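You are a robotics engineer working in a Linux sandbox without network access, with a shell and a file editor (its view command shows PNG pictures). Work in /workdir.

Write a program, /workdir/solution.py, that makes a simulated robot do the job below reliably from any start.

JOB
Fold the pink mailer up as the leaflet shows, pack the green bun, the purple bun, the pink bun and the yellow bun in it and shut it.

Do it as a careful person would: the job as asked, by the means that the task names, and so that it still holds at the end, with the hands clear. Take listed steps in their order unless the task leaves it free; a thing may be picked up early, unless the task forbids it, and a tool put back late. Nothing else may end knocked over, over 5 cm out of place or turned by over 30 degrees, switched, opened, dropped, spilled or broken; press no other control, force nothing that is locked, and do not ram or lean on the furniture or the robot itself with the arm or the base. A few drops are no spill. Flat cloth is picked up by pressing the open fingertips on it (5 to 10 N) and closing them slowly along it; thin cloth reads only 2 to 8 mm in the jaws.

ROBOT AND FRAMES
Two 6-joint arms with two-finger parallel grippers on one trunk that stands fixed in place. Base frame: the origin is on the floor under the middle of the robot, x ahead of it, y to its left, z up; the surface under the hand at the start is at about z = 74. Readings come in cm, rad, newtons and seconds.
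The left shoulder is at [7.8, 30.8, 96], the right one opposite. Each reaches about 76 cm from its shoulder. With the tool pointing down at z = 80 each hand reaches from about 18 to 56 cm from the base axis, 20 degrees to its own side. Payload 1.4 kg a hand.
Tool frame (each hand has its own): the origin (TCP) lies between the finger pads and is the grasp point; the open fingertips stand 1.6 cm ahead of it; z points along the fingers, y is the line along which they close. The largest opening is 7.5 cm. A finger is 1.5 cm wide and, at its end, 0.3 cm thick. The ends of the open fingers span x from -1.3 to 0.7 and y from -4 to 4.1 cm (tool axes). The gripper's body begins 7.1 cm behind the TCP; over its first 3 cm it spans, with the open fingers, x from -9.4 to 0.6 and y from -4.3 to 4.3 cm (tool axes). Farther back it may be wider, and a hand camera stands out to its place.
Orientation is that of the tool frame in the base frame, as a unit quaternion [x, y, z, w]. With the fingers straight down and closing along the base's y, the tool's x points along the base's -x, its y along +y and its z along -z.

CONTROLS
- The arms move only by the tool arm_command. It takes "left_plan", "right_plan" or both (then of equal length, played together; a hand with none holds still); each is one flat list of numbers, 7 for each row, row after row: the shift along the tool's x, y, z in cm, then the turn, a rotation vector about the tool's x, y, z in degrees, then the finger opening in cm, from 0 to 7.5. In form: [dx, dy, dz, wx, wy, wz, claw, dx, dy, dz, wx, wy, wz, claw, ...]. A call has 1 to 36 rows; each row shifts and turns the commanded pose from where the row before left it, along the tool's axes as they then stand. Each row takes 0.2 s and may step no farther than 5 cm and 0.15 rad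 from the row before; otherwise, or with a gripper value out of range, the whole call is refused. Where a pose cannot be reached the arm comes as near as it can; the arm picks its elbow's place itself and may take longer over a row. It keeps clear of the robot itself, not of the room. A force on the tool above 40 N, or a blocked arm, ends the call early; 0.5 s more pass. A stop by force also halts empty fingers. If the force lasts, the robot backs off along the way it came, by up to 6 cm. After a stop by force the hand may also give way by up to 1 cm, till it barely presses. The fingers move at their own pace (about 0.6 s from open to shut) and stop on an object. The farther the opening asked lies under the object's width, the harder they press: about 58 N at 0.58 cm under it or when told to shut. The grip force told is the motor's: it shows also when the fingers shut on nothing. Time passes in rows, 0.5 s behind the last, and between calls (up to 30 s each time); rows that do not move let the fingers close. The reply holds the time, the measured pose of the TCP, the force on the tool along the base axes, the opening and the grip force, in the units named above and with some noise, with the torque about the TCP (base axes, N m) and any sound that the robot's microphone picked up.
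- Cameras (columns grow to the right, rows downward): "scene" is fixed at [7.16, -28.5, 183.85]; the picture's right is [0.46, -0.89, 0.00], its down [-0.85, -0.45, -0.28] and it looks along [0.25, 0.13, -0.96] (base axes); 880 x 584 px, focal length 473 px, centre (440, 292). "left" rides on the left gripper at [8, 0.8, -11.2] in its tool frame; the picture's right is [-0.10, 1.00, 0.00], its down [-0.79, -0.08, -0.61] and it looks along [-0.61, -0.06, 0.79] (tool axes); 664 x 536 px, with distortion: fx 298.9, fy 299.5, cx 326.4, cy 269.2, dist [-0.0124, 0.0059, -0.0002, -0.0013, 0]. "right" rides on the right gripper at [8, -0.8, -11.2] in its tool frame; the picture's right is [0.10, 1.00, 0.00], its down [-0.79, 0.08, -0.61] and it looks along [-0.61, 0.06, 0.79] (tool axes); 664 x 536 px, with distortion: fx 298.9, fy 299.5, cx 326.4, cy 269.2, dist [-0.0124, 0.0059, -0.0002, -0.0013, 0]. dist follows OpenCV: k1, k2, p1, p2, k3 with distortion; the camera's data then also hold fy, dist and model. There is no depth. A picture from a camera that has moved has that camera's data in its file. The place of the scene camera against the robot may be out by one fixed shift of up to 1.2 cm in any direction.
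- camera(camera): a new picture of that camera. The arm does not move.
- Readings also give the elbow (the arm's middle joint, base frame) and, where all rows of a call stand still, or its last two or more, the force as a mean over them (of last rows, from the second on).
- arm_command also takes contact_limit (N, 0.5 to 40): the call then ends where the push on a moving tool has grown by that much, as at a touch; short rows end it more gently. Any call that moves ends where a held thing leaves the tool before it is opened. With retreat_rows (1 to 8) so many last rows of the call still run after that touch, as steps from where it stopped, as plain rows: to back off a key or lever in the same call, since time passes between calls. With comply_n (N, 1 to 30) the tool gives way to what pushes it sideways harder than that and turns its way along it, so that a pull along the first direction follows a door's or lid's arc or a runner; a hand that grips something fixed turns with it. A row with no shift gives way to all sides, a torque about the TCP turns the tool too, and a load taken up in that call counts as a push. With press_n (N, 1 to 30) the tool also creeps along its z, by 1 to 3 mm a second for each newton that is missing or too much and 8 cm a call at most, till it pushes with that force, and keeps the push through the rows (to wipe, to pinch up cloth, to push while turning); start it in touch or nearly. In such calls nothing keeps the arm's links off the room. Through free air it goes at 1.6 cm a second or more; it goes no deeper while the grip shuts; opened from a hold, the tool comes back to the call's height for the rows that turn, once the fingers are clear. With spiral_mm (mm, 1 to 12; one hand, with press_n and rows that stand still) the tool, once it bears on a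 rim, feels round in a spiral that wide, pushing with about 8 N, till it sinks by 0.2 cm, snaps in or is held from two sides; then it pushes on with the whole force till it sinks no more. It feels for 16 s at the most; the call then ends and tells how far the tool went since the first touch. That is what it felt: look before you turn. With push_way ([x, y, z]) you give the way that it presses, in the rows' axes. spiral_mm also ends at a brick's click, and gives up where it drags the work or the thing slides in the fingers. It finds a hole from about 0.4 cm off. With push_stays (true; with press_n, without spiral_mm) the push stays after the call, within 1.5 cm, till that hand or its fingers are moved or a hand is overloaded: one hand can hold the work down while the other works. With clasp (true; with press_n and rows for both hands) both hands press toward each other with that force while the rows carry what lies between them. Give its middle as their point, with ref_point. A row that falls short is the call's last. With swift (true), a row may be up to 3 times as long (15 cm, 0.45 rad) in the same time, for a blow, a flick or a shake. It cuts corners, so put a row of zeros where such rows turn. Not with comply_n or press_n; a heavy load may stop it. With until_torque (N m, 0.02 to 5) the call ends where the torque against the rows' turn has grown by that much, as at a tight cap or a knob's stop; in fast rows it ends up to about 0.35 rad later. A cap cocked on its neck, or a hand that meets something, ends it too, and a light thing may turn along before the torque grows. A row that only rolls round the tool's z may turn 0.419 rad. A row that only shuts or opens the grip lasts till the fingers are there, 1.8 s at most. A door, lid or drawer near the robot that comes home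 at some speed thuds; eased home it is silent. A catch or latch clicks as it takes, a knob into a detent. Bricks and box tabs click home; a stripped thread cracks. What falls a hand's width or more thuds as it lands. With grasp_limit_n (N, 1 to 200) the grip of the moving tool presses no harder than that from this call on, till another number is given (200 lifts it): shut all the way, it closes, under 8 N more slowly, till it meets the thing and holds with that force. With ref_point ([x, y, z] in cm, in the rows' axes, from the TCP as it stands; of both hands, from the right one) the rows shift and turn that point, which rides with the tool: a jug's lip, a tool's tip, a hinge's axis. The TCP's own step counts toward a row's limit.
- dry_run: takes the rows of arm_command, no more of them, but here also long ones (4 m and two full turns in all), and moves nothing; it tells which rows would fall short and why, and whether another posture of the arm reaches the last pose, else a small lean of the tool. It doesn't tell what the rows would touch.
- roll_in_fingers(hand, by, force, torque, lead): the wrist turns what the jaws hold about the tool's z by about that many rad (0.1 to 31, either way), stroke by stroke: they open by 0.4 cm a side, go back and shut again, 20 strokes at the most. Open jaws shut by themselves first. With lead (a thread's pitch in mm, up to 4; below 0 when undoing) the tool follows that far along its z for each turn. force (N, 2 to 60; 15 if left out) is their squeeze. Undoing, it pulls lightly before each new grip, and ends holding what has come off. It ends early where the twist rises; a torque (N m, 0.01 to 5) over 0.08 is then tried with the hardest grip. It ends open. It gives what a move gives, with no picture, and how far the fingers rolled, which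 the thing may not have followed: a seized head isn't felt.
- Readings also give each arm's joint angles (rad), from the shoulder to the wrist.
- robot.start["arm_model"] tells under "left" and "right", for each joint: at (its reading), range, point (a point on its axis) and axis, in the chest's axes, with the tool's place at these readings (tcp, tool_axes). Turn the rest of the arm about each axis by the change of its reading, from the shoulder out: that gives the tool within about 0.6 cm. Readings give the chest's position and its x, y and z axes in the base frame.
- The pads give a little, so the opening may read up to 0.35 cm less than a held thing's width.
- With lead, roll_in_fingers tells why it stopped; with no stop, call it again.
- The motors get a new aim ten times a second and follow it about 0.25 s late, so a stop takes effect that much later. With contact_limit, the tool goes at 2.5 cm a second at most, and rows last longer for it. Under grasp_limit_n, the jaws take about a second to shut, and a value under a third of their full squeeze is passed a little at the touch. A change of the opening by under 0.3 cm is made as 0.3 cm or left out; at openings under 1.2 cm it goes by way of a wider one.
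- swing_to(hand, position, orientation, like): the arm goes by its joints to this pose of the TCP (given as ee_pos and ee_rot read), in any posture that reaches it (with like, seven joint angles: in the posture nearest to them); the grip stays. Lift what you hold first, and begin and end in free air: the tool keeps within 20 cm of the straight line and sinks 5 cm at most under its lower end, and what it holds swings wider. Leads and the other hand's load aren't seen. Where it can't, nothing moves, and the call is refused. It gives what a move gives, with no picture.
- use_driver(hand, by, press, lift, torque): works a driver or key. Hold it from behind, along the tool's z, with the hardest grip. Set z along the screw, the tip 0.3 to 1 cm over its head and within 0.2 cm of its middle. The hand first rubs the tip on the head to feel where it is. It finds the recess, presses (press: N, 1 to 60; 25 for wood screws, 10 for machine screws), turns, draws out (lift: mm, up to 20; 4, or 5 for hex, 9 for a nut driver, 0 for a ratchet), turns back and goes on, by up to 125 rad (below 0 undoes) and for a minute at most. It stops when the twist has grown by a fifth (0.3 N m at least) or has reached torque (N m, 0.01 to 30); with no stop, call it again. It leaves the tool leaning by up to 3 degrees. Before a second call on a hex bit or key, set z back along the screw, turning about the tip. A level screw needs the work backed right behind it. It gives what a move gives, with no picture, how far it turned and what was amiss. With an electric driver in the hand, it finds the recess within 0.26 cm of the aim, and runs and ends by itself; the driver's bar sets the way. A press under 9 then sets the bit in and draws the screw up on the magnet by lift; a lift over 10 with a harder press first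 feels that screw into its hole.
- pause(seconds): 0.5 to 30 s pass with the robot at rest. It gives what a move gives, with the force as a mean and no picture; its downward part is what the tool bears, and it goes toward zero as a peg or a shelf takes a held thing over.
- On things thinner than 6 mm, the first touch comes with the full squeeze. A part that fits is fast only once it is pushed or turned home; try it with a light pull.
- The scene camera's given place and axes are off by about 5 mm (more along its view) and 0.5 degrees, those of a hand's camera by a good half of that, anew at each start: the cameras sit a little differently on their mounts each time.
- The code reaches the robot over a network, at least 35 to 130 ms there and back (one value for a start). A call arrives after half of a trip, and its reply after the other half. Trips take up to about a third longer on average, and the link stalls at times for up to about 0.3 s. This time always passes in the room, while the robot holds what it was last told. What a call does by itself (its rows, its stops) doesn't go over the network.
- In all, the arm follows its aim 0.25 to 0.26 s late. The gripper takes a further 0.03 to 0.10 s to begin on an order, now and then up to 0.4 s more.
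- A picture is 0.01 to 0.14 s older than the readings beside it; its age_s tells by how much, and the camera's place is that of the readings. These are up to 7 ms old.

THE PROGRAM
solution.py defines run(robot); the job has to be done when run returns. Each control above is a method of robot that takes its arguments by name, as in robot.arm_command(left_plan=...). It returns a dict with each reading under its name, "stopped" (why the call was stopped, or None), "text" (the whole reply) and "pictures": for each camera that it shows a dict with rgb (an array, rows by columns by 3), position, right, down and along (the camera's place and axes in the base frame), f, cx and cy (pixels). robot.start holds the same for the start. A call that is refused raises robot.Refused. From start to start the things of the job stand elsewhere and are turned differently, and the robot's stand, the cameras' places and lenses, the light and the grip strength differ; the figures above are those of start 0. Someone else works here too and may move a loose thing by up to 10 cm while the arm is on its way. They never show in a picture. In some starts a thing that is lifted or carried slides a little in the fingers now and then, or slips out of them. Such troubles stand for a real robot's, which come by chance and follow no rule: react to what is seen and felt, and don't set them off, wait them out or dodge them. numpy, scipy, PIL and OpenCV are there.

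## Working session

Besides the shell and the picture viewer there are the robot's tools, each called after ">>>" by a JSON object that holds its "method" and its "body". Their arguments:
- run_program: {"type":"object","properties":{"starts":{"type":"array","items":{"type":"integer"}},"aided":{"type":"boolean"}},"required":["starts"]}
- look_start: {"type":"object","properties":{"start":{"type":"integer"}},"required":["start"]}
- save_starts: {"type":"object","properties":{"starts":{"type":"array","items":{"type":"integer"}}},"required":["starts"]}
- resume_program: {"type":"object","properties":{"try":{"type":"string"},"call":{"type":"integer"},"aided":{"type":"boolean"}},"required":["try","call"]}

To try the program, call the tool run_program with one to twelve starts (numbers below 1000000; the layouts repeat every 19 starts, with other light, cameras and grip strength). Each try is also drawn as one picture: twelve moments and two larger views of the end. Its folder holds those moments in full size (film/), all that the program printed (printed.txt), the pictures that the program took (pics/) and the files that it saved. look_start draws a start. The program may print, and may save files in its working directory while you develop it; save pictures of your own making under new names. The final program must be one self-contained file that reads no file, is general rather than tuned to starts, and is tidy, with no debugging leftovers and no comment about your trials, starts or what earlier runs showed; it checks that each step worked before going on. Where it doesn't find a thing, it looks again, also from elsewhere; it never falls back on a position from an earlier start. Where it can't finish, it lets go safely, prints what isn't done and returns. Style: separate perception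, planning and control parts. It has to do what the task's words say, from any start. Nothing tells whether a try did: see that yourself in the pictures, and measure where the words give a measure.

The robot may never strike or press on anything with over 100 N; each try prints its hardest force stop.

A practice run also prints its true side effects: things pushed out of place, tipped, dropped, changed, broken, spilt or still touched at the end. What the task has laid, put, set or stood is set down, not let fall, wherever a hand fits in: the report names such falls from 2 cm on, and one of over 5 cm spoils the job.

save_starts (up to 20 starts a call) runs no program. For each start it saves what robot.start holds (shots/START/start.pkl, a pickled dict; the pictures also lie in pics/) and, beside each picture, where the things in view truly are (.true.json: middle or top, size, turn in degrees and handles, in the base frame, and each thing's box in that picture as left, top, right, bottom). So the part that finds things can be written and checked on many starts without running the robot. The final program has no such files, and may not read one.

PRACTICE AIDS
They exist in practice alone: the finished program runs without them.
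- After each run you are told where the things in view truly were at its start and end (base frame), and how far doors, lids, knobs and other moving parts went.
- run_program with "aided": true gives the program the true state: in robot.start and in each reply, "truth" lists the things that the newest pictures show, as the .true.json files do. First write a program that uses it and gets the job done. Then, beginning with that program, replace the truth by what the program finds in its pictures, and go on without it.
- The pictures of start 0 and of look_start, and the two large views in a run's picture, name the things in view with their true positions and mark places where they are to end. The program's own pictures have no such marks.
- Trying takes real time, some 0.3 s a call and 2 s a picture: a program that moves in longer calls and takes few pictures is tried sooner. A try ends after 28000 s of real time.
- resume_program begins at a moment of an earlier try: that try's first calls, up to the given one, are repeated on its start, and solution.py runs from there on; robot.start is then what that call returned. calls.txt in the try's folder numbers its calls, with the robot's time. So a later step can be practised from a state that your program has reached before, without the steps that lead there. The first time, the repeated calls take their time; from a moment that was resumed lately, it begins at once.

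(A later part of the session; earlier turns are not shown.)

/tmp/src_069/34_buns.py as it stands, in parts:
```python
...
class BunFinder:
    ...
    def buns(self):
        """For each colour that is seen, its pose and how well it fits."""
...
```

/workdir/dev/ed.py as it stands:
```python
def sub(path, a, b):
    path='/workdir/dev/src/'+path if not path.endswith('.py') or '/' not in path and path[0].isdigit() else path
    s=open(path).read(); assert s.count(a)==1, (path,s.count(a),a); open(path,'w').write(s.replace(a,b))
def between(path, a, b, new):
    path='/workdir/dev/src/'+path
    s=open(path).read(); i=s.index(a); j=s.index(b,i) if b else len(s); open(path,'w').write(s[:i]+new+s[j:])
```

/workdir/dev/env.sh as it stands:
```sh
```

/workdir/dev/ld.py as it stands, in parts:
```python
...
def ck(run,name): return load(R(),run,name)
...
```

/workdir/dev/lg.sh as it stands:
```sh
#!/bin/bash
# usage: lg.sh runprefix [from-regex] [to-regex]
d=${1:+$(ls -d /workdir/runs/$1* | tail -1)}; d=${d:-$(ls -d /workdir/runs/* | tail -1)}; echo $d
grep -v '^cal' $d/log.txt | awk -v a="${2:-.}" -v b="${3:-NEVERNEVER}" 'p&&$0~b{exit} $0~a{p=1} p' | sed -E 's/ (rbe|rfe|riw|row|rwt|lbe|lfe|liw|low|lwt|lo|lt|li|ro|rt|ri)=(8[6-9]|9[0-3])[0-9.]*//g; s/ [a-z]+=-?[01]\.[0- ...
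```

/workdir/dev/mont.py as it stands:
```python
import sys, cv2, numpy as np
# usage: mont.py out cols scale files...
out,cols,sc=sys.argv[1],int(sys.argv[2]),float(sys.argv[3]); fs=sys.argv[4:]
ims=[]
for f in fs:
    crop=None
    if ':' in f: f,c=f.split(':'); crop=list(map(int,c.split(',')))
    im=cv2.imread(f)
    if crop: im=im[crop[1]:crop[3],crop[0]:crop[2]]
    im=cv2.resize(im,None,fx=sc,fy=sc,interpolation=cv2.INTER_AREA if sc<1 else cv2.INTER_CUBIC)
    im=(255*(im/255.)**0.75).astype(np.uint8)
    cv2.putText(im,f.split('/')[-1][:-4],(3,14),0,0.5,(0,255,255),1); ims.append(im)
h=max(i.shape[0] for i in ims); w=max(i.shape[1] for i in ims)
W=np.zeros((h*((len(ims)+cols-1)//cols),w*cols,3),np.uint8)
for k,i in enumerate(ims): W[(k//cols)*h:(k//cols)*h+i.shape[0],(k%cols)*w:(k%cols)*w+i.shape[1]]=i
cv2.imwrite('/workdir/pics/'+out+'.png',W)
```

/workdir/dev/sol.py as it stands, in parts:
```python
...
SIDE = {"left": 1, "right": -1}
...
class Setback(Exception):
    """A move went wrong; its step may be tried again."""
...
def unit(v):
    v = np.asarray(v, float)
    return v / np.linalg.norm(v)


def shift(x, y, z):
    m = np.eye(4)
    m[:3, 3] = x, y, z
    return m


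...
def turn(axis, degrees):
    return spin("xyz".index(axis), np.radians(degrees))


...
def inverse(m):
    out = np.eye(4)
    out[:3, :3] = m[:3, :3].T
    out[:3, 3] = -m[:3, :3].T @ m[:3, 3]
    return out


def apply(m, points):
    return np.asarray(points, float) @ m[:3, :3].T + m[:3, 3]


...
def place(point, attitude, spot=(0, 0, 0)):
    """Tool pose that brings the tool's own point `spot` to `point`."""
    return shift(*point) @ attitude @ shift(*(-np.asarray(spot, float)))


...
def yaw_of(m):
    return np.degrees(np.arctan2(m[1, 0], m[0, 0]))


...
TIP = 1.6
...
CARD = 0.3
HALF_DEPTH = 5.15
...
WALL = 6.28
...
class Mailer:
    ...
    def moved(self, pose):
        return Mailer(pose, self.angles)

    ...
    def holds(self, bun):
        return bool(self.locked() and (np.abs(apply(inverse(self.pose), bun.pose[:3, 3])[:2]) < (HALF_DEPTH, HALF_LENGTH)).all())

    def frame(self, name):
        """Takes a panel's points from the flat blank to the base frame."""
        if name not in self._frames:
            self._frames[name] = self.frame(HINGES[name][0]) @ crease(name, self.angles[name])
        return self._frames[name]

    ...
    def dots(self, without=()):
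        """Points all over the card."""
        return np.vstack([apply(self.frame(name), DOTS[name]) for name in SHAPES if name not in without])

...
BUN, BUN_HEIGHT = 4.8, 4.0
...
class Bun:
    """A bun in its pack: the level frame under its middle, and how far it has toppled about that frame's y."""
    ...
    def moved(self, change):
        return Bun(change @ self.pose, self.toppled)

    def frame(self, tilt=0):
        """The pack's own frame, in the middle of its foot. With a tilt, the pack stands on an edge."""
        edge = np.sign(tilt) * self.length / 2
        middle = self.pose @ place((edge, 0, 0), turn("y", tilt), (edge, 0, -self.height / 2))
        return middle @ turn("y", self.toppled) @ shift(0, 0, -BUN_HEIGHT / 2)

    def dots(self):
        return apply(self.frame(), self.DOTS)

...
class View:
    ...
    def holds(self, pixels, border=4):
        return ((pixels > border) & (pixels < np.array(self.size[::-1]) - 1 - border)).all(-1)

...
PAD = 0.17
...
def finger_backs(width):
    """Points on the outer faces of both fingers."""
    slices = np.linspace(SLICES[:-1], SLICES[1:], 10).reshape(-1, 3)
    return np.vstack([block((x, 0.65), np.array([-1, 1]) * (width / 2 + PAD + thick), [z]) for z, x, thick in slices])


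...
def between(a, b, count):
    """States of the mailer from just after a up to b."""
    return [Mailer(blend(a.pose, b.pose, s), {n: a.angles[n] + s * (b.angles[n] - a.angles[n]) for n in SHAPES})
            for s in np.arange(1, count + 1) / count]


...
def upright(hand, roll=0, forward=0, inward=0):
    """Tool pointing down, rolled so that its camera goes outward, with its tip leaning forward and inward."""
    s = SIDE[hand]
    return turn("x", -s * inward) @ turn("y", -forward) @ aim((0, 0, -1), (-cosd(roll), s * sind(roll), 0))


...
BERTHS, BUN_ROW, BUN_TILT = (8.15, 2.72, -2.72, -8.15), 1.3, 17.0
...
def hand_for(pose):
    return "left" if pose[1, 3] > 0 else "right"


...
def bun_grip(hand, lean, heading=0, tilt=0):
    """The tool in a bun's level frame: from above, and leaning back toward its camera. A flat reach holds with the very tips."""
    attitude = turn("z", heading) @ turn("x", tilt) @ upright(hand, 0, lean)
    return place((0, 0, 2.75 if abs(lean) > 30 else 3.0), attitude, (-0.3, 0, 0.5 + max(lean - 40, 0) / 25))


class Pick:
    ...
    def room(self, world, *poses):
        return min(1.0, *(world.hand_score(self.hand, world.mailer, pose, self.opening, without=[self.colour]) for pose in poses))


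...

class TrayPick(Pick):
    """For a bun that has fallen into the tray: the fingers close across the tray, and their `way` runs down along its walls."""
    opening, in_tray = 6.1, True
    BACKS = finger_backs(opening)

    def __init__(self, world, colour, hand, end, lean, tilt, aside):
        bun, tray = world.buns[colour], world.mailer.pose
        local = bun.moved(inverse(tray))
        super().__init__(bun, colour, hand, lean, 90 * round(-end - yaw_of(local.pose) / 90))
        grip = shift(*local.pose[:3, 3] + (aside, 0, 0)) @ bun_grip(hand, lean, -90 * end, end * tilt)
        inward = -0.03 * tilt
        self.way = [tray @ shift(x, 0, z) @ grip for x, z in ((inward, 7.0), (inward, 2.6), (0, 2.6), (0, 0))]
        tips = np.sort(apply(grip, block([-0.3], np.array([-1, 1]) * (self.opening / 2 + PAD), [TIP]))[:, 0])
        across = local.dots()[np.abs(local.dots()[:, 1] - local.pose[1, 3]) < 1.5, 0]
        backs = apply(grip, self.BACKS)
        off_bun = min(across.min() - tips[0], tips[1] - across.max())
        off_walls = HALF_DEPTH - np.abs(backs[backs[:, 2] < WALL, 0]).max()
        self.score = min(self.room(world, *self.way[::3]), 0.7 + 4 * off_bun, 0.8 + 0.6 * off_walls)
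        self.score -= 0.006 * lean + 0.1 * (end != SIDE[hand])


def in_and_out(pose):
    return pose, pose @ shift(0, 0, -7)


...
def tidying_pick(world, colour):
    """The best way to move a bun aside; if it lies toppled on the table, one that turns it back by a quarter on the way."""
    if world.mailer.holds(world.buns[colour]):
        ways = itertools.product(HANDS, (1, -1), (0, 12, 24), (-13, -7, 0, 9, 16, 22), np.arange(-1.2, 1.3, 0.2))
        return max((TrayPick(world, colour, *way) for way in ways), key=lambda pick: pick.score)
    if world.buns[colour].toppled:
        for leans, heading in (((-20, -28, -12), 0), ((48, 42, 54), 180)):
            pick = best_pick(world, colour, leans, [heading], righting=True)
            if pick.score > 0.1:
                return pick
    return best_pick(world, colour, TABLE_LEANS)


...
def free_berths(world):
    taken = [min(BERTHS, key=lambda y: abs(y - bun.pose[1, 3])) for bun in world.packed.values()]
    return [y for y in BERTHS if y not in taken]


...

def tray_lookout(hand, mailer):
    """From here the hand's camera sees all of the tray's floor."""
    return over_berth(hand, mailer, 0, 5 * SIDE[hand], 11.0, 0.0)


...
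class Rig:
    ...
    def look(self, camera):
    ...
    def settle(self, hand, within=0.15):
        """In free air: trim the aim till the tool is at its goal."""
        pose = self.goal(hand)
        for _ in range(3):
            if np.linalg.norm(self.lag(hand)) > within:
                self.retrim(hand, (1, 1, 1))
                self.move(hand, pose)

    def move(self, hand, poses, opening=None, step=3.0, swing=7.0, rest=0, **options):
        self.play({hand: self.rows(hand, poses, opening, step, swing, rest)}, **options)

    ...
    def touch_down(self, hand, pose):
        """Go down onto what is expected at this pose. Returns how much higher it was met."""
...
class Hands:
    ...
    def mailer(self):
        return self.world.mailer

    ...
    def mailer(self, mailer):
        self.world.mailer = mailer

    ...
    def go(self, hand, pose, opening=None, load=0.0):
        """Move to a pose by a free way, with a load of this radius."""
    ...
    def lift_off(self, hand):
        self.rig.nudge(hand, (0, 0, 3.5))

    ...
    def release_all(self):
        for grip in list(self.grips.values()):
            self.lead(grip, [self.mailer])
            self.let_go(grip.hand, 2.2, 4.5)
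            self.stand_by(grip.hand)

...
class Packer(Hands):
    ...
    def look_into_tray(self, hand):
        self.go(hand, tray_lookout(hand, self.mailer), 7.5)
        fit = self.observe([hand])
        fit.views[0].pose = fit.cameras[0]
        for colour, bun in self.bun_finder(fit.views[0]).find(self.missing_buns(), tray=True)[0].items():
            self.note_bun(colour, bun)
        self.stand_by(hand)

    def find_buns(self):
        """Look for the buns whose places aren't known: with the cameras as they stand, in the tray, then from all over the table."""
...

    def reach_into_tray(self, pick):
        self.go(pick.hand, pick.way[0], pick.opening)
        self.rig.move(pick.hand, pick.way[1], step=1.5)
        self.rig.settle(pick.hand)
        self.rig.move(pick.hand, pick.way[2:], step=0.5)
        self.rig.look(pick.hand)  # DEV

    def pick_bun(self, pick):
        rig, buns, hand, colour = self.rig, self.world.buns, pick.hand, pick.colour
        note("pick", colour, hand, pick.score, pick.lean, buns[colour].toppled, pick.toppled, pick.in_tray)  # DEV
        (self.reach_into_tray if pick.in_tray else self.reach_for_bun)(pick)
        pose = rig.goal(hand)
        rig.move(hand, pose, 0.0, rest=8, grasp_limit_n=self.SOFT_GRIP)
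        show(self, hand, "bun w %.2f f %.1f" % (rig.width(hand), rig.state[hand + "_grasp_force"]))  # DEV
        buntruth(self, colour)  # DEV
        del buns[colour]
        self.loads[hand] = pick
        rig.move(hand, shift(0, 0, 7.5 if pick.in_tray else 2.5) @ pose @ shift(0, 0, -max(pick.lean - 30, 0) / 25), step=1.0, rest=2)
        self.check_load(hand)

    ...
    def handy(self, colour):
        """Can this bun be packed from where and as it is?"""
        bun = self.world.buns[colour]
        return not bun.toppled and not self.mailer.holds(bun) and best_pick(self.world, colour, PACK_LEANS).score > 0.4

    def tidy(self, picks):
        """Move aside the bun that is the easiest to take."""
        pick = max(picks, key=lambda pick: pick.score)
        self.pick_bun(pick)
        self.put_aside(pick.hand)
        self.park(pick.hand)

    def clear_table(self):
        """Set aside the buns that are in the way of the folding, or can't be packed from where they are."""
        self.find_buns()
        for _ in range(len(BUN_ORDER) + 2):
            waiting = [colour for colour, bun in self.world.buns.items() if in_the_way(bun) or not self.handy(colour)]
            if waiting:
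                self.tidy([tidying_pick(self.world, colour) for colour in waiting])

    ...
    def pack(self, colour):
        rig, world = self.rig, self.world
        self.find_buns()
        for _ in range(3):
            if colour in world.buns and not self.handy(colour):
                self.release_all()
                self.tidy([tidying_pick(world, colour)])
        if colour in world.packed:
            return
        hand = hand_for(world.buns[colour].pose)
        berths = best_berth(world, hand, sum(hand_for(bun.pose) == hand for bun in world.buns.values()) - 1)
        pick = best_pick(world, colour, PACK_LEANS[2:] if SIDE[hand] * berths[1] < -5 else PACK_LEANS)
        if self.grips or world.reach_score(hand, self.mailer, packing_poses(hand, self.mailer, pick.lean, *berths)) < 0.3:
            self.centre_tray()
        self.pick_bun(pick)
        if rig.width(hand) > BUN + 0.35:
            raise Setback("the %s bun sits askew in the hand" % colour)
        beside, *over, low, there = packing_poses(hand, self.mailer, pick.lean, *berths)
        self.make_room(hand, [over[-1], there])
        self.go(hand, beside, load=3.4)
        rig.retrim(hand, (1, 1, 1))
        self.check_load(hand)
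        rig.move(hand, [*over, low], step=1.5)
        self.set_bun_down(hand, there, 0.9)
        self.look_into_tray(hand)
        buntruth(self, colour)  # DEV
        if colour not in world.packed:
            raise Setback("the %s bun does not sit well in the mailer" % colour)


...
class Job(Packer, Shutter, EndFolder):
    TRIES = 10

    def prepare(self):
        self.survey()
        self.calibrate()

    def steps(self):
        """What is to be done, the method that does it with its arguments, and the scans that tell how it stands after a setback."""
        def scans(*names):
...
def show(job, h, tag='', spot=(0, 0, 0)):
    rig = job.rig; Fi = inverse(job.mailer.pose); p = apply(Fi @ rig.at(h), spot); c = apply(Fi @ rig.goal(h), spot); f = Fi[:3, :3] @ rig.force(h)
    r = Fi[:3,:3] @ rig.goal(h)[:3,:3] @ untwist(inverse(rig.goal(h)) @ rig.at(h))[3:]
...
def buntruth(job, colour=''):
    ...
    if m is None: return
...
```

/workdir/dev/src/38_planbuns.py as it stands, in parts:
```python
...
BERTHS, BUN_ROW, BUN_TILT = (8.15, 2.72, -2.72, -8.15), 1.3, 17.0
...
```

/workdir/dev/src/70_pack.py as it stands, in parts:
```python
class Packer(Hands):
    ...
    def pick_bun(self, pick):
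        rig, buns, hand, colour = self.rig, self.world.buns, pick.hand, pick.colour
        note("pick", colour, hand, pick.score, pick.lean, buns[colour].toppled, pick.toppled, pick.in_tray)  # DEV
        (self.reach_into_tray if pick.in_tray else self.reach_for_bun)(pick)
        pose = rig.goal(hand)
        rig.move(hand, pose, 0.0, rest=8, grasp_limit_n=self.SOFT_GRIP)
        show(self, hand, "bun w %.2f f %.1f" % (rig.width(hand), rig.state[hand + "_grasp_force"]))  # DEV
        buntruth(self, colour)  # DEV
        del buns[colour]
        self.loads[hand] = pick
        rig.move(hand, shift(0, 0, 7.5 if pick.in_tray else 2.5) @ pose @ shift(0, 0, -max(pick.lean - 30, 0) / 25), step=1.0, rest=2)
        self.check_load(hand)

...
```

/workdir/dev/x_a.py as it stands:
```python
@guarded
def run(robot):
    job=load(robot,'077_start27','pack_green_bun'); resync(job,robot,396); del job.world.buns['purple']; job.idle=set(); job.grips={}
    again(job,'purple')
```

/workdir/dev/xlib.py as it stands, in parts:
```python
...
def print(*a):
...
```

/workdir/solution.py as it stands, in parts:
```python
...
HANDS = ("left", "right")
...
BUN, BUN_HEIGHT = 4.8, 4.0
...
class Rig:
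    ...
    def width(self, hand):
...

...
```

View /workdir/pics/m.png

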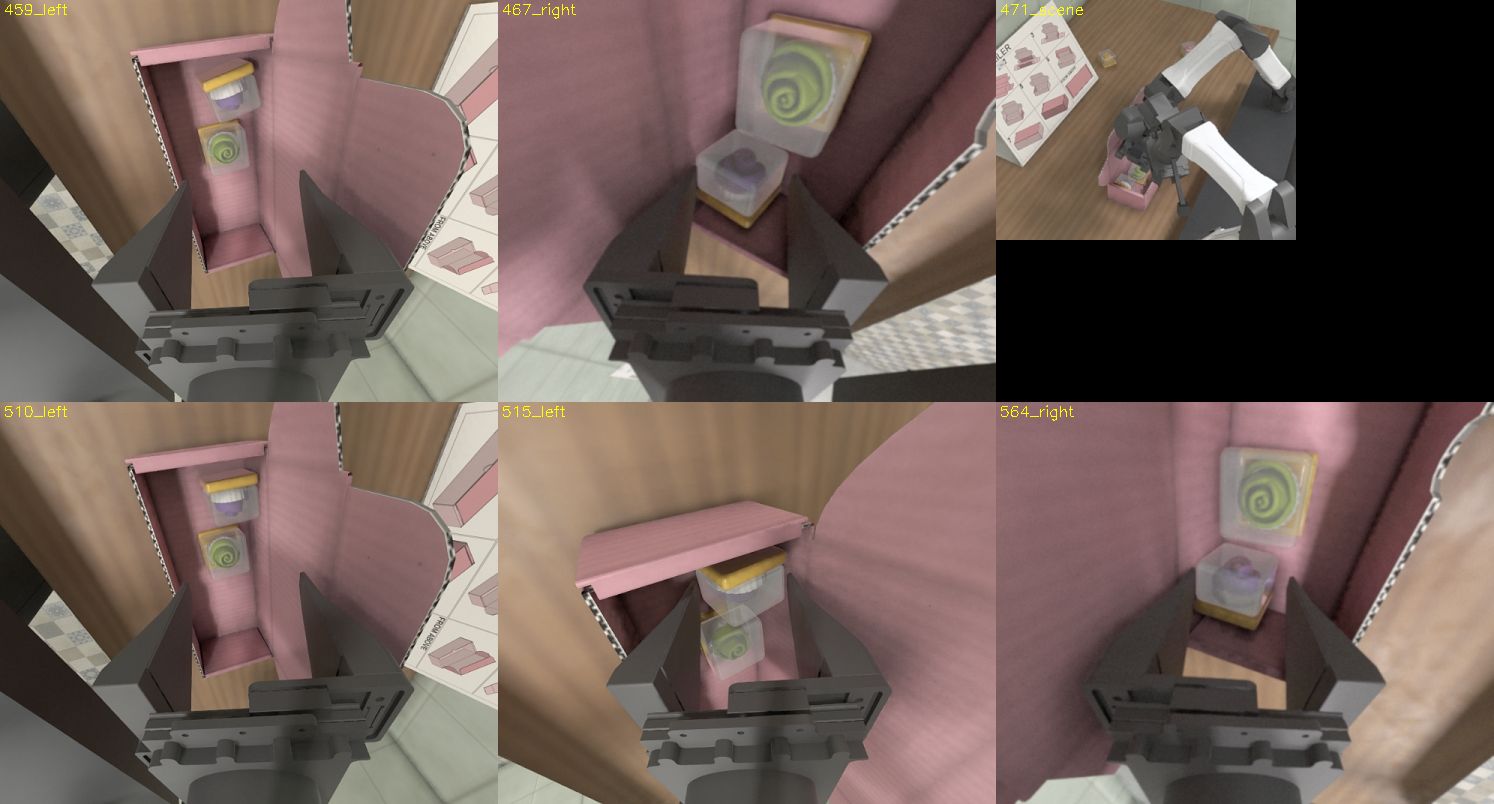

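```bash
cd /workdir/dev; . ./env.sh; cat > e1.py <<'E'
from ed import *
between('38_planbuns.py','class TrayPick(','def in_and_out','''class TrayPick(Pick):
    """For a bun that has fallen into the tray: the fingers close across the tray. Its pose for the grip is in the base frame."""
    opening, in_tray = 6.3, True
    BACKS = finger_backs(opening)

    def __init__(self, world, colour, hand, end, lean, tilt, aside):
        bun, tray = world.buns[colour], world.mailer.pose
        local = bun.moved(inverse(tray))
        super().__init__(bun, colour, hand, lean, 90 * round(-end - yaw_of(local.pose) / 90))
        grip = shift(*local.pose[:3, 3] + (aside, 0, bun.height - BUN_HEIGHT)) @ bun_grip(hand, lean, -90 * end, end * tilt)
        self.grip, backs, dots = tray @ grip, apply(grip, self.BACKS), apply(inverse(grip), local.dots())
        off_bun = self.opening / 2 + PAD - np.abs(dots[(dots[:, 2] < TIP) & (np.abs(dots[:, 0] + 0.5) < 1.6), 1]).max()
        off_walls = HALF_DEPTH - np.abs(backs[backs[:, 2] < WALL, 0]).max()
        self.score = min(self.room(world, *in_and_out(self.grip)), 0.4 + 2 * off_bun, 0.9 + off_walls)
        self.score -= 0.006 * lean + 0.1 * (end != SIDE[hand])


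''')
sub('38_planbuns.py','(-13, -7, 0, 9, 16, 22), np.arange(-1.2, 1.3, 0.2))','(-6, 0, 6, 12, 18), np.arange(-0.6, 0.7, 0.2))')
sub('38_planbuns.py','''def tray_lookout(''','''def plan_drag(world, bun):
    """For a bun that has fallen into the tray: a hand, its pose with the shut fingertips on the bun, and the way to a free berth."""
    tray = world.mailer.pose
    x, y, _ = apply(inverse(tray), bun.pose[:3, 3])
    berth = min(free_berths(world), key=lambda berth: abs(berth - y))
    hand = "left" if y > 0 else "right"
    pose = place((x, y, CARD + bun.height), turn("y", -BUN_TILT) @ turn("z", -90 * SIDE[hand]) @ upright(hand), (-0.3, 0, TIP))
    return hand, tray @ pose, tray[:3, :3] @ (0.7 - x, berth - y, 0)


def tray_lookout(''')
between('70_pack.py','    def reach_into_tray(','    def pick_bun(','''    def reach_into_tray(self, pick):
        self.go(pick.hand, pick.grip @ shift(0, 0, -7), pick.opening)
        self.rig.move(pick.hand, pick.grip @ shift(0, 0, -3), step=1.5)
        self.rig.settle(pick.hand)
        self.rig.move(pick.hand, pick.grip, step=0.7)
        self.rig.look(pick.hand)  # DEV

''')
sub('70_pack.py','''    def clear_table(self):''','''    def drag_bun(self, colour):
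        """Slide a bun that has fallen into the tray clear of the walls, with the fingertips on its top."""
        rig, (hand, pose, way) = self.rig, plan_drag(self.world, self.world.buns[colour])
        self.go(hand, shift(0, 0, 4) @ pose, 0.0)
        rig.settle(hand)
        del self.world.buns[colour]
        higher = rig.touch_down(hand, pose)
        show(self, hand, "drag %.2f %s" % (higher, way))  # DEV
        rig.move(hand, [shift(0, 0, higher - 0.25) @ pose, shift(*way + 0.4 * unit(way) + (0, 0, higher - 0.25)) @ pose], step=0.4, rest=1)
        show(self, hand, "dragged")  # DEV
        self.lift_off(hand)
        self.look_into_tray(hand)
        buntruth(self, colour)  # DEV

    def make_handy(self, colour):
        """Bring a bun that is toppled, or hard to take, one step nearer to being packed."""
        self.release_all()
        bun, pick = self.world.buns[colour], tidying_pick(self.world, colour)
        if pick.in_tray and np.linalg.norm(plan_drag(self.world, bun)[2]) > 0.6 and (pick.score < 0.75 or not bun.toppled):
            self.drag_bun(colour)
            self.find_buns()
        else:
            self.tidy([pick])

    def clear_table(self):''')
between('70_pack.py','        for _ in range(3):\n            if colour in world.buns and not','        if colour in world.packed:','''        for _ in range(6):
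            if colour in world.buns and not self.handy(colour):
                self.make_handy(colour)
''')
sub('70_pack.py','''        hand = hand_for(world.buns[colour].pose)
        berths''','''        if self.mailer.holds(world.buns[colour]):
            raise Setback("the %s bun lies badly in the mailer" % colour)
        hand = hand_for(world.buns[colour].pose)
        berths''')
E
python3 e1.py; ./build.sh x_a.py; cat > tt1.py <<'E'
from ld import *
import sol,time
job=ck('077_start27','pack_green_bun'); w=job.world; m=w.mailer
O=TrayPick.__init__
def init(s,w,c,*a): O(s,w,c,*a); s.a=a
TrayPick.__init__=init
for x,y,yaw,top in ((2.24,8.64,-77,90),(.7,8.15,-77,90),(.7,8.15,0,90),(.7,8.15,0,180),(.7,8.15,25,90),(.7,8.15,45,90),(0,8.15,0,180),(1.2,8.15,0,180),(-.7,8.15,0,180),(.7,-2.7,0,180),(.7,-8,10,180)):
    w.buns['purple']=Bun(m.pose@shift(x,y,CARD)@turn('z',yaw),top); t=time.time()
    p=tidying_pick(w,'purple'); print(x,y,yaw,top,'->',p.a,'%.2f'%p.score,'room %.2f'%(p.room(w,*in_and_out(p.grip))),'%.1fs'%(time.time()-t))
E
python3 tt1.py; sed -i 's/TRIES = 10/TRIES = 3/' ../solution.py
```

```text
2.24 8.64 -77 90 -> ('right', -1, 0, 18, np.float64(-0.6)) 0.53 room 0.53 0.7s
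0.7 8.15 -77 90 -> ('right', -1, 12, 12, np.float64(1.1102230246251565e-16)) 0.92 room 0.99 0.6s
0.7 8.15 0 90 -> ('right', -1, 12, 12, np.float64(1.1102230246251565e-16)) 0.92 room 0.99 0.7s
0.7 8.15 0 180 -> ('right', -1, 12, 6, np.float64(-0.39999999999999997)) 0.70 room 0.77 0.7s
0.7 8.15 25 90 -> ('right', -1, 12, 12, np.float64(1.1102230246251565e-16)) 0.86 room 0.99 0.7s
0.7 8.15 45 90 -> ('right', -1, 12, 6, np.float64(1.1102230246251565e-16)) 0.39 room 0.46 0.7s
0 8.15 0 180 -> ('right', -1, 0, 0, np.float64(-0.39999999999999997)) 0.63 room 0.63 0.7s
1.2 8.15 0 180 -> ('right', -1, 0, 18, np.float64(0.4)) 0.48 room 0.53 0.7s
-0.7 8.15 0 180 -> ('right', -1, 0, 0, np.float64(0.20000000000000007)) 0.63 room 0.63 0.7s
0.7 -2.7 0 180 -> ('left', 1, 0, 12, np.float64(0.20000000000000007)) 0.62 room 0.62 0.7s
0.7 -8 10 180 -> ('left', 1, 0, 6, np.float64(-0.39999999999999997)) 0.70 room 0.70 0.7s
```

>>> {"method": "resume_program", "body": {"try": "077_start27", "call": 396, "aided": true}}

```text
start 27: the program ran to its end; ended at 730 s after 53 calls; force stops 0; side effects: none; picture: runs/080_start27/film.png
truly, at the start (base frame, cm): pink mailer middle [36.2, -21.6, 74.1], turned -92.0 degrees; green bun middle [54.6, 14.8, 76.0], turned -12.0 degrees; pink mailer inside top [36.6, -21.6, 74.3], turned -92.0 degrees; purple bun middle [33.5, 20.3, 76.0], turned -31.0 degrees; pink bun middle [41.9, -54.0, 76.0], turned -140.0 degrees; yellow bun middle [65.5, -38.8, 76.0], turned 55.0 degrees; pink mailer right outer wall middle [35.5, -37.5, 74.1], turned to -0.0 degrees (shut 90.0, open 0.0); pink mailer left front ear middle [28.7, -6.5, 74.1], turned to -0.0 degrees (shut 90.0, open 0.0); pink mailer right back ear middle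 [43.7, -36.6, 74.1], turned to 0.0 degrees (shut 90.0, open 0.0); pink mailer right wall top middle [35.3, -41.0, 74.1], turned to -0.0 degrees (shut 90.0, open 0.0); pink mailer left inner wall middle [37.2, 1.3, 74.1], turned to -0.0 degrees (shut 90.0, open 0.0); pink mailer left wall top middle [37.0, -2.1, 74.1], turned to -0.0 degrees (shut 90.0, open 0.0); pink mailer right front ear middle [27.4, -35.9, 74.1], turned to -0.0 degrees (shut 90.0, open 0.0); pink mailer left outer wall middle [36.9, -5.6, 74.1], turned to -0.0 degrees (shut 90.0, open 0.0); pink mailer right inner wall middle [35.2, -44.4, 74.1], turned to -0.0 degrees (shut 90.0, open 0.0); pink mailer back wall middle [44.5, -21.9, 74.1], turned to -0.0 degrees (shut 90.0, open 0.0)
truly, at the end (base frame, cm): pink mailer middle [34.7, -1.3, 74.1], turned -90.0 degrees; green bun middle [35.6, 1.5, 76.3], turned -178.0 degrees; pink mailer inside top [35.1, -1.3, 74.3], turned -90.0 degrees; purple bun middle [36.6, 7.9, 76.7], turned -163.0 degrees; pink bun middle [41.9, -54.0, 76.0], turned -140.0 degrees; yellow bun middle [65.5, -38.8, 76.0], turned 55.0 degrees; pink mailer left wall top middle [34.8, 11.2, 80.5], turned to 86.3 degrees (shut 90.0, open 0.0); pink mailer left inner wall middle [34.8, 10.8, 77.4], turned to 93.0 degrees (shut 90.0, open 0.0); pink mailer left outer wall middle [34.8, 11.5, 77.3], turned to 89.6 degrees (shut 90.0, open 0.0); pink mailer left front ear middle [31.9, 11.2, 77.2], turned to 89.4 degrees (shut 90.0, open 0.0); pink mailer left lid wing middle [40.1, 12.6, 85.4], turned to 1.2 degrees (shut 90.0, open 0.0); pink mailer back wall middle [39.9, -1.4, 77.3], turned to 89.2 degrees (shut 90.0, open 0.0); pink mailer lid middle [40.1, -1.4, 85.4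], turned to -0.6 degrees (shut 90.0, open 0.0); pink mailer front wall middle [29.5, -1.3, 77.3], turned to 89.4 degrees (shut 90.0, open 0.0); pink mailer tuck flap middle [40.2, -1.4, 93.2], turned to -0.1 degrees (shut 90.0, open 0.0); pink mailer right inner wall middle [34.6, -13.5, 77.4], turned to 93.3 degrees (shut 90.0, open 0.0)
truly, parts that move: pink mailer right outer wall turns from 90 (shut) to 0 (open) degrees: -0 at the start, -0 to 89.6 on the way, 89.6 at the end; pink mailer left front ear turns from 90 (shut) to 0 (open) degrees: -0 at the start, -0 to 89.4 on the way, 89.4 at the end; pink mailer right back ear turns from 90 (shut) to 0 (open) degrees: 0 at the start, 0 to 0 on the way, 0 at the end; pink mailer right wall top turns from 90 (shut) to 0 (open) degrees: -0 at the start, -0 to 86.1 on the way, 86 at the end; pink mailer left inner wall turns from 90 (shut) to 0 (open) degrees: -0 at the start, -0 to 93 on the way, 93 at the end; pink mailer left wall top turns from 90 (shut) to 0 (open) degrees: -0 at the start, -0 to 86.5 on the way, 86.3 at the end; pink mailer right front ear turns from 90 (shut) to 0 (open) degrees: -0 at the start, -0 to 89.4 on the way, 89.4 at the end; pink mailer left outer wall turns from 90 (shut) to 0 (open) degrees: -0 at the start, -0 to 89.6 on the way, 89.6 at the end
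could not pack the purple bun: the arm was stopped: stopped in row 5 (right hand): the held thing left the tool; the commanded pose is now the measured one
could not pack the purple bun: the purple bun is not in the hand
could not pack the purple bun: the arm was stopped: stopped in row 3 (left hand): the held thing left the tool; the commanded pose is now the measured one
```

```bash
cd /workdir/dev; . ./env.sh; W=200 ./lg.sh 080 | grep -E "found|pick|bun w|purple bun \[|XX|drag" | head -50; ls ../runs/080_start27/pics | grep png | tr '\n' ' ' | cut -c1-700
```

```text
found purple 35.07 7.54 -77.1 90 in box 2.24 8.64 -77.0 False
t667 #412 drag -0.09 [-1.54 -0.49  0.  ] l p 1.7 9.1 6.5 e -0.07 0.16 0.41 F -2 1 8 | (34.7 -1.3 0) bw=89.3 fw=89.1
t669 #413 dragged l p 0.4 8.4 6.6 e 0.56 0.11 0.32 F 1 -1 2 | (34.7 -1.3 0) bw=89.4 fw=89.2
found purple 33.89 6.52 -79.1 90 in box 1.06 7.70 -79.0 False
    purple bun [35.6, 7.0, 76.7] in box [0.9 8.3 2.7] yaw 19 tilt 90
pick purple right 0.91 12 90 90 True
t684 #422 bun w 6.43 f 5.4 r p 1.6 7.4 5.5 e 0.98 0.12 1.02 F -5 -2 16 | (34.7 -1.3 0) bw=86.3 fw=89.3
    purple bun [36.6, 7.7, 77.6] in box [1.9 9.  3.6] yaw 6 tilt 90
XX Setback('the arm was stopped: stopped in row 5 (right hand): the held thing left the tool; the commanded pose is now the measured one') pack:2614 make_handy:2589 tidy:2563 pick_bun:2522 move:1804 p
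XX Setback('the purple bun is not in the hand') recover:2754 hands_off:2746 put_aside:2550 set_bun_down:2539 check_load:2530
found purple 33.89 7.56 -77.1 90 in box 0.94 8.64 -77.0 False
pick purple left 0.78 0 90 90 True
t729 #448 bun w 5.72 f 3.3 l p 1.0 8.8 4.5 e -0.02 -0.14 -0.03 F -1 1 2 | (34.7 -1.3 0) bw=89.2 fw=89.4
    purple bun [35.9, 7.8, 76.7] in box [1.2 9.1 2.7] yaw 7 tilt 90
XX Setback('the arm was stopped: stopped in row 3 (left hand): the held thing left the tool; the commanded pose is now the measured one') pack:2614 make_handy:2589 tidy:2563 pick_bun:2522 move:1804 pl
449_scene.png 452_left.png 453_right.png 454_scene.png 455_scene.png 456_right.png 457_left.png 459_left.png 466_left.png 471_right.png 480_scene.png 481_left.png 484_left.png 485_right.png 486_scene.png 487_scene.png 488_right.png 489_left.png 491_left.png 498_left.png 
```

```bash
cd /workdir/dev; . ./env.sh; Q=../runs/080_start27/pics; python3 mont.py m 2 1 $Q/466_left.png $Q/471_right.png $Q/491_left.png $Q/498_left.png
```

```text
(no output)
```

View /workdir/pics/m.png

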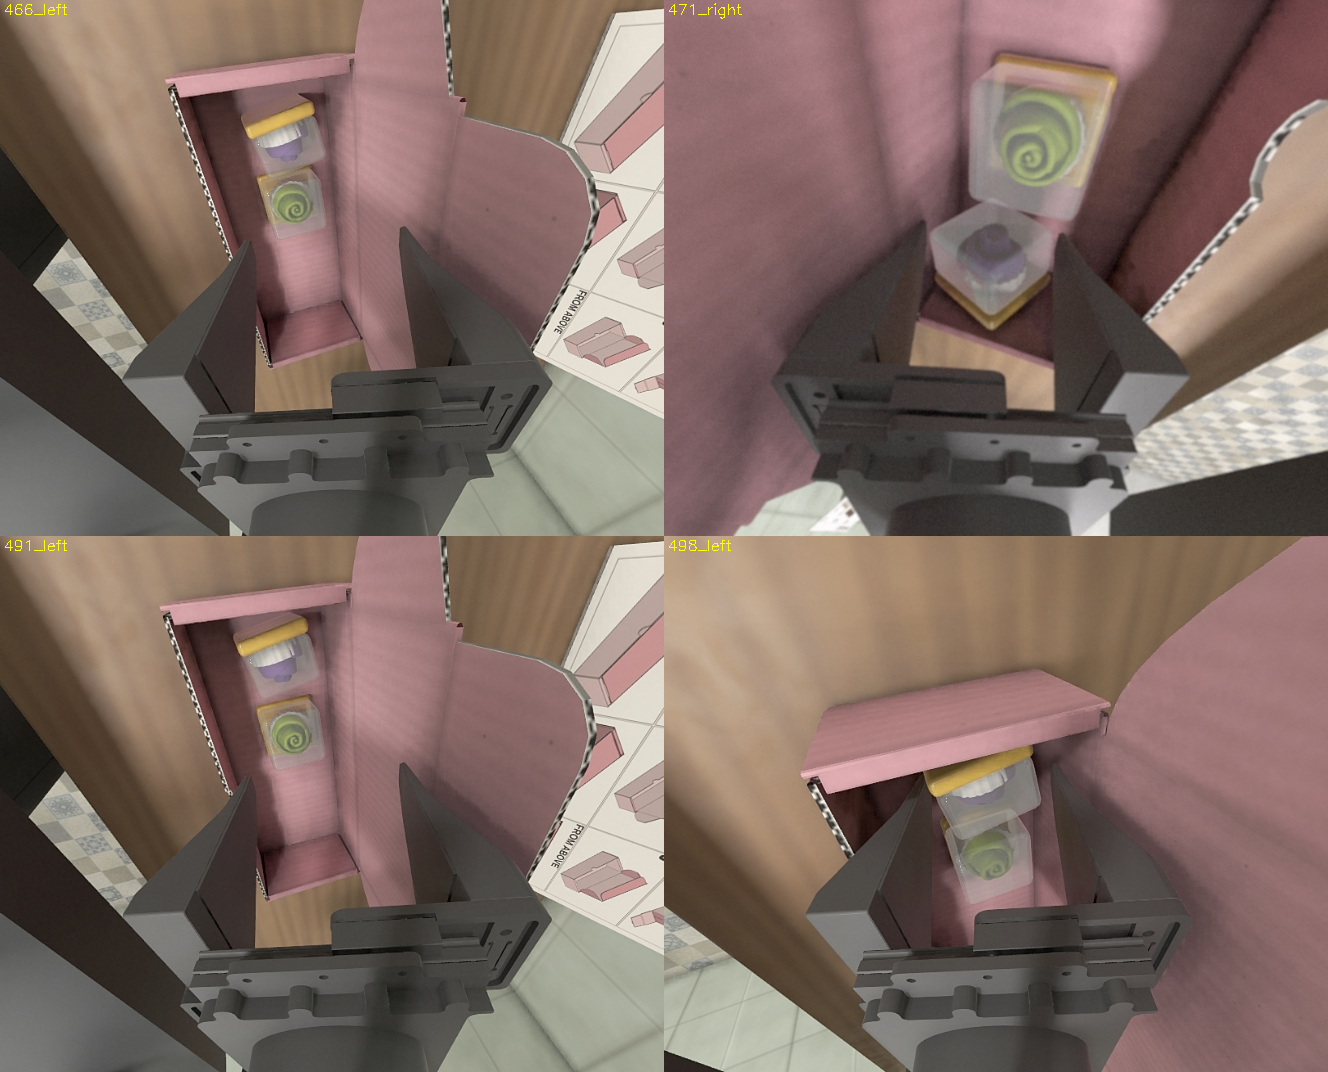

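```bash
cd /workdir/dev; . ./env.sh; cat > e1.py <<'E'
from ed import *
between('38_planbuns.py','class TrayPick(','def in_and_out','''class TrayPick(Pick):
    """For a bun that has fallen into the tray: the fingers close across the tray. Its pose for the grip is in the base frame."""
    opening, in_tray = 6.4, True
    BACKS = finger_backs(opening)

    def __init__(self, world, colour, hand, lean, tilt, aside, follow):
        """The hand is turned with the bun by the share `follow` of its skew."""
        bun, tray, end = world.buns[colour], world.mailer.pose, SIDE[hand]
        local = bun.moved(inverse(tray))
        skew = (yaw_of(local.pose) + 45) % 90 - 45
        super().__init__(bun, colour, hand, lean, skew - 90 * end - yaw_of(local.pose))
        grip = shift(*local.pose[:3, 3] + (aside, 0, bun.height - BUN_HEIGHT)) @ bun_grip(hand, lean, follow * skew - 90 * end, end * tilt)
        self.grip, backs, (x, y, z) = tray @ grip, apply(grip, self.BACKS), apply(inverse(grip), local.dots()).T
        off_bun = self.opening / 2 + PAD - np.abs(y[(z < TIP + 0.5) & (x < 1.2) & (x > z - 3.6)]).max()
        off_walls = HALF_DEPTH - np.abs(backs[backs[:, 2] < WALL, 0]).max()
        self.score = min(self.room(world, *in_and_out(self.grip)), 0.2 + 2 * off_bun, 0.9 + off_walls)
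        self.score -= 0.006 * lean + 0.006 * abs(tilt) + 0.012 * abs(skew) * (1 - follow)


''')
sub('38_planbuns.py','itertools.product(HANDS, (1, -1), (0, 12, 24), (-6, 0, 6, 12, 18), np.arange(-0.6, 0.7, 0.2))','itertools.product(HANDS, (0, 15), (0, 6, 12, 18), np.arange(-0.6, 0.7, 0.2), (0, 0.3, 0.6, 1))')
sub('38_planbuns.py','(0.7 - x, berth - y, 0)','((0.2 if bun.toppled else BUN_ROW) - x, berth - y, 0)')
sub('70_pack.py','''        rig.move(hand, pose, 0.0, rest=8, grasp_limit_n=self.SOFT_GRIP)
''','''        rig.move(hand, pose, 0.0, rest=8, grasp_limit_n=self.SOFT_GRIP)
        for _ in range(3):
            if rig.width(hand) > BUN + 0.25:
                show(self, hand, "bun w %.2f f %.1f" % (rig.width(hand), rig.state[hand + "_grasp_force"]))  # DEV
                rig.move(hand, pose, rig.width(hand) + 0.6, rest=2, holding=False)
                rig.move(hand, pose, 0.0, rest=8)
''')
E
python3 e1.py; ./build.sh x_a.py; python3 tt1.py; sed -i 's/TRIES = 10/TRIES = 3/' ../solution.py
```

```text
2.24 8.64 -77 90 -> ('right', 0, 18, np.float64(-0.6), 0.3) 0.26 room 0.49 1.0s
0.7 8.15 -77 90 -> ('right', 15, 12, np.float64(-0.19999999999999996), 1) 0.72 room 0.89 1.0s
0.7 8.15 0 90 -> ('right', 15, 12, np.float64(1.1102230246251565e-16), 0) 0.78 room 0.94 1.0s
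0.7 8.15 0 180 -> ('right', 15, 6, np.float64(-0.39999999999999997), 0) 0.48 room 0.60 1.1s
0.7 8.15 25 90 -> ('right', 0, 6, np.float64(0.20000000000000007), 1) 0.63 room 0.78 1.1s
0.7 8.15 45 90 -> ('right', 0, 0, np.float64(0.4), 1) 0.52 room 0.52 1.0s
0 8.15 0 180 -> ('right', 0, 0, np.float64(-0.39999999999999997), 0) 0.63 room 0.63 1.1s
1.2 8.15 0 180 -> ('right', 0, 12, np.float64(-0.39999999999999997), 0) 0.36 room 0.44 1.1s
-0.7 8.15 0 180 -> ('right', 0, 0, np.float64(0.20000000000000007), 0) 0.63 room 0.63 1.1s
0.7 -2.7 0 180 -> ('left', 0, 12, np.float64(0.20000000000000007), 0) 0.55 room 0.62 1.1s
0.7 -8 10 180 -> ('left', 15, 6, np.float64(-0.39999999999999997), 0.3) 0.34 room 0.60 1.0s
```

>>> {"method": "resume_program", "body": {"try": "077_start27", "call": 396, "aided": true}}

```text
start 27: the program ran to its end; ended at 864 s after 131 calls; force stops 0; side effects: none; picture: runs/081_start27/film.png
truly, at the start (base frame, cm): pink mailer middle [36.2, -21.6, 74.1], turned -92.0 degrees; green bun middle [54.6, 14.8, 76.0], turned -12.0 degrees; pink mailer inside top [36.6, -21.6, 74.3], turned -92.0 degrees; purple bun middle [33.5, 20.3, 76.0], turned -31.0 degrees; pink bun middle [41.9, -54.0, 76.0], turned -140.0 degrees; yellow bun middle [65.5, -38.8, 76.0], turned 55.0 degrees; pink mailer right outer wall middle [35.5, -37.5, 74.1], turned to -0.0 degrees (shut 90.0, open 0.0); pink mailer left front ear middle [28.7, -6.5, 74.1], turned to -0.0 degrees (shut 90.0, open 0.0); pink mailer right back ear middle [43.7, -36.6, 74.1], turned to 0.0 degrees (shut 90.0, open 0.0); pink mailer right wall top middle [35.3, -41.0, 74.1], turned to -0.0 degrees (shut 90.0, open 0.0); pink mailer left inner wall middle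 [37.2, 1.3, 74.1], turned to -0.0 degrees (shut 90.0, open 0.0); pink mailer left wall top middle [37.0, -2.1, 74.1], turned to -0.0 degrees (shut 90.0, open 0.0); pink mailer right front ear middle [27.4, -35.9, 74.1], turned to -0.0 degrees (shut 90.0, open 0.0); pink mailer left outer wall middle [36.9, -5.6, 74.1], turned to -0.0 degrees (shut 90.0, open 0.0); pink mailer right inner wall middle [35.2, -44.4, 74.1], turned to -0.0 degrees (shut 90.0, open 0.0); pink mailer back wall middle [44.5, -21.9, 74.1], turned to -0.0 degrees (shut 90.0, open 0.0)
truly, at the end (base frame, cm): pink mailer middle [34.7, -1.3, 74.1], turned -90.0 degrees; green bun middle [35.4, 1.5, 76.3], turned -178.0 degrees; pink mailer inside top [35.1, -1.4, 74.3], turned -90.0 degrees; purple bun middle [43.5, -39.8, 76.0], turned -22.0 degrees; pink bun middle [41.9, -54.0, 76.0], turned -140.0 degrees; yellow bun middle [65.5, -38.8, 76.0], turned 55.0 degrees; pink mailer right lid wing middle [40.0, -15.4, 85.4], turned to -0.7 degrees (shut 90.0, open 0.0); pink mailer right outer wall middle [34.6, -14.2, 77.3], turned to 89.6 degrees (shut 90.0, open 0.0); pink mailer right wall top middle [34.6, -13.9, 80.5], turned to 86.3 degrees (shut 90.0, open 0.0); pink mailer right inner wall middle [34.6, -13.5, 77.4], turned to 93.1 degrees (shut 90.0, open 0.0); pink mailer left lid wing middle [40.1, 12.6, 85.4], turned to 1.2 degrees (shut 90.0, open 0.0); pink mailer left wall top middle [34.8, 11.2, 80.5], turned to 86.4 degrees (shut 90.0, open 0.0); pink mailer left outer wall middle [34.8, 11.5, 77.3], turned to 89.6 degrees (shut 90.0, open 0.0); pink mailer back wall middle [39.9, -1.4, 77.3], turned to 89.3 degrees (shut 90.0, open 0.0); pink mailer lid middle [40.1, -1.4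, 85.4], turned to -1.1 degrees (shut 90.0, open 0.0); pink mailer front wall middle [29.5, -1.3, 77.3], turned to 89.3 degrees (shut 90.0, open 0.0)
truly, parts that move: pink mailer right outer wall turns from 90 (shut) to 0 (open) degrees: -0 at the start, -0 to 89.6 on the way, 89.6 at the end; pink mailer left front ear turns from 90 (shut) to 0 (open) degrees: -0 at the start, -0 to 89.4 on the way, 89.4 at the end; pink mailer right back ear turns from 90 (shut) to 0 (open) degrees: 0 at the start, 0 to 89.4 on the way, 89.4 at the end; pink mailer right wall top turns from 90 (shut) to 0 (open) degrees: -0 at the start, -0 to 86.3 on the way, 86.3 at the end; pink mailer left inner wall turns from 90 (shut) to 0 (open) degrees: -0 at the start, -0 to 92.9 on the way, 92.9 at the end; pink mailer left wall top turns from 90 (shut) to 0 (open) degrees: -0 at the start, -0 to 86.5 on the way, 86.4 at the end; pink mailer right front ear turns from 90 (shut) to 0 (open) degrees: -0 at the start, -0 to 89.4 on the way, 89.4 at the end; pink mailer left outer wall turns from 90 (shut) to 0 (open) degrees: -0 at the start, -0 to 89.6 on the way, 89.6 at the end
could not pack the purple bun: the purple bun is not as it was seen
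could not pack the purple bun: the purple bun is not as it was seen
could not pack the purple bun: the arm was stopped: stopped in row 13 (right hand): the held thing left the tool; the commanded pose is now the measured one
```

```bash
cd /workdir/dev; . ./env.sh; W=200 ./lg.sh 081 | grep -E "found|pick|bun w|purple bun \[|XX|drag|sight|siding|set w" | head -60; ls ../runs/081_start27/pics | grep png | tr '\n' ' ' | cut -c1-900
```

```text
found purple 35.08 7.47 -79.1 90 in box 2.24 8.63 -79.0 False
t667 #412 drag -0.07 [-2.04 -0.48  0.  ] l p 1.7 9.1 6.6 e -0.07 0.15 0.43 F -2 1 7 | (34.7 -1.3 0) bw=89.3 fw=89.1
t669 #413 dragged l p -0.2 8.4 6.6 e 0.47 0.09 0.32 F 0 -1 1 | (34.7 -1.3 0) bw=89.4 fw=89.2
found purple 33.21 6.65 -79.1 90 in box 0.37 7.82 -79.0 False
    purple bun [35.0, 7.0, 76.7] in box [0.3 8.3 2.7] yaw 21 tilt 90
pick purple right 0.79 0 90 90 True
t688 #424 bun w 5.08 f 5.5 r p 0.3 7.3 4.6 e 0.16 -0.19 0.01 F -0 0 2 | (34.7 -1.3 0) bw=89.2 fw=89.2
t692 #426 bun w 5.06 f 4.6 r p 0.3 7.3 4.6 e 0.12 -0.17 0.01 F -0 0 2 | (34.7 -1.3 0) bw=89.3 fw=89.3
t696 #428 bun w 5.06 f 4.7 r p 0.3 7.3 4.6 e 0.16 -0.18 -0.02 F -0 -0 2 | (34.7 -1.3 0) bw=89.3 fw=89.3
t700 #430 bun w 5.06 f 4.9 r p 0.3 7.3 4.6 e 0.16 -0.22 -0.01 F 1 1 3 | (34.7 -1.3 0) bw=89.3 fw=89.3
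    purple bun [34.7, 7.0, 76.7] in box [0.  8.3 2.7] yaw 20 tilt 90
siding purple 0.70 50.00 -49.00 -90.0
t719 #435 set w 4.79 r p 17.4 -48.3 3.3 e 0.09 -0.16 -0.03 F -1 -1 3 | (34.7 -1.3 0)
    purple bun [51.8, -49.3, 76.0] in box [ 17.1 -48.    2. ] yaw 0 tilt 180
pick purple right 0.59 -12 90 0 False
sight purple 50.00 -49.31 -90.0 180 0.90
XX Setback('the purple bun is not as it was seen') pack:2621 make_handy:2596 tidy:2570 pick_bun:2517 reach_for_bun:2498 sight_bun:2492
pick purple right 0.59 -12 180 90 False
sight purple 50.03 -49.22 -90.0 180 0.92
sight purple 50.16 -49.16 -90.0 180 0.88
sight purple 50.07 -49.12 -90.0 180 0.78
t753 #457 bun w 4.97 f 4.0 r p 17.8 -47.8 3.4 e 0.12 0.15 -0.17 F -0 0 0 | (34.7 -1.3 0) bw=89.3 fw=89.3
    purple bun [52.2, -48.5, 76.1] in box [ 17.5 -47.2   2.1] yaw -20 tilt 180
siding purple 0.92 50.00 -49.00 -90.0
t762 #464 set w 4.82 r p 17.6 -47.6 3.2 e 0.04 -0.13 0.07 F 1 -0 6 | (34.7 -1.3 0) bw=89.3 fw=89.3
    purple bun [51.9, -50.8, 76.0] in box [ 17.2 -49.5   2. ] yaw -1 tilt 180
pick purple right 0.59 -12 90 0 False
sight purple 50.05 -50.98 -90.0 180 0.81
XX Setback('the purple bun is not as it was seen') pack:2621 make_handy:2596 tidy:2570 pick_bun:2517 reach_for_bun:2498 sight_bun:2492
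pick purple right 0.29 -12 180 90 False
sight purple 50.11 -50.79 -90.0 180 0.89
sight purple 50.20 -50.83 -90.0 180 0.82
sight purple 50.11 -50.79 -90.0 180 0.80
t795 #486 bun w 4.93 f 4.0 r p 18.0 -49.3 3.4 e 0.16 0.10 -0.18 F -0 -0 0 | (34.7 -1.3 0) bw=89.3 fw=89.3
    purple bun [52.3, -50.1, 76.0] in box [ 17.6 -48.8   2. ] yaw -20 tilt 180
siding purple 0.91 50.00 -49.00 -90.0
t805 #493 set w 4.79 r p 17.8 -47.2 3.5 e 0.21 0.13 0.28 F -0 1 4 | (34.7 -1.3 0) bw=89.3 fw=89.3
    purple bun [52.1, -49.6, 76.4] in box [ 17.4 -48.3   2.4] yaw -34 tilt 90
pick purple right 0.59 -12 90 0 False
sight purple 50.31 -49.74 -90.0 90 0.88
sight purple 50.37 -49.54 -90.0 90 0.85
sight purple 50.33 -49.64 -90.0 90 0.70
t822 #504 bun w 5.09 f 6.1 r p 18.1 -48.4 3.5 e 0.06 -0.03 -0.10 F 1 -1 1 | (34.7 -1.3 0) bw=89.3 fw=89.3
t826 #506 bun w 5.06 f 3.0 r p 18.0 -48.3 3.3 e -0.06 0.05 -0.28 F -0 0 0 | (34.7 -1.3 0) bw=89.3 fw=89.3
t830 #508 bun w 5.04 f 4.6 r p 18.0 -48.3 3.3 e -0.05 0.05 -0.26 F -0 -0 0 | (34.7 -1.3 0) bw=89.3 fw=89.3
    purple bun [52.3, -48.9, 76.4] in box [ 17.6 -47.6   2.4] yaw -33 tilt 90
siding purple 0.91 50.00 -49.00 -90.0
t838 #513 set w 4.82 r p 17.6 -47.8 3.3 e -0.08 -0.24 0.47 F -1 0 4 | (34.7 -1.3 0) bw=89.3 fw=89.3
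    purple bun [51.8, -49.5, 76.0] in box [ 17.1 -48.2   2. ] yaw -2 tilt 0
pick purple right 0.92 20 0 0 False
sight purple 50.17 -49.54 -90.0 0 0.85
sight purple 49.99 -49.71 -92.0 0 0.84
sight purple 49.99 -49.71 -90.0 0 0.80
t855 #524 bun w 4.79 f 5.2 r p 18.0 -48.0 3.2 e 0.22 -0.06 -0.19 F 0 0 1 | (34.7 -1.3 0) bw=89.3 fw=89.3
    purple bun [52.3, -49.4, 76.0] in box [ 17.6 -48.1   2. ] yaw 0 tilt 0
XX Setback('the arm was stopped: stopped in row 13 (right hand): the held thing left the tool; the commanded pose is now the measured one') pack:2636 go:1947 play:1789
449_scene.png 452_left.png 453_right.png 454_scene.png 455_scene.png 456_right.png 457_left.png 459_left.png 466_left.png 473_right.png 489_right.png 493_right.png 495_scene.png 496_left.png 499_left.png 500_right.png 501_scene.png 503_right.png 505_right.png 508_right.png 519_right.png 522_right.png 524_scene.png 525_left.png 528_left.png 529_right.png 530_scene.png 532_right.png 534_right.png 537_right.png 548_right.png 551_right.png 553_right.png 555_right.png 569_right.png 572_right.png 574_right.png 576_right.png 
```

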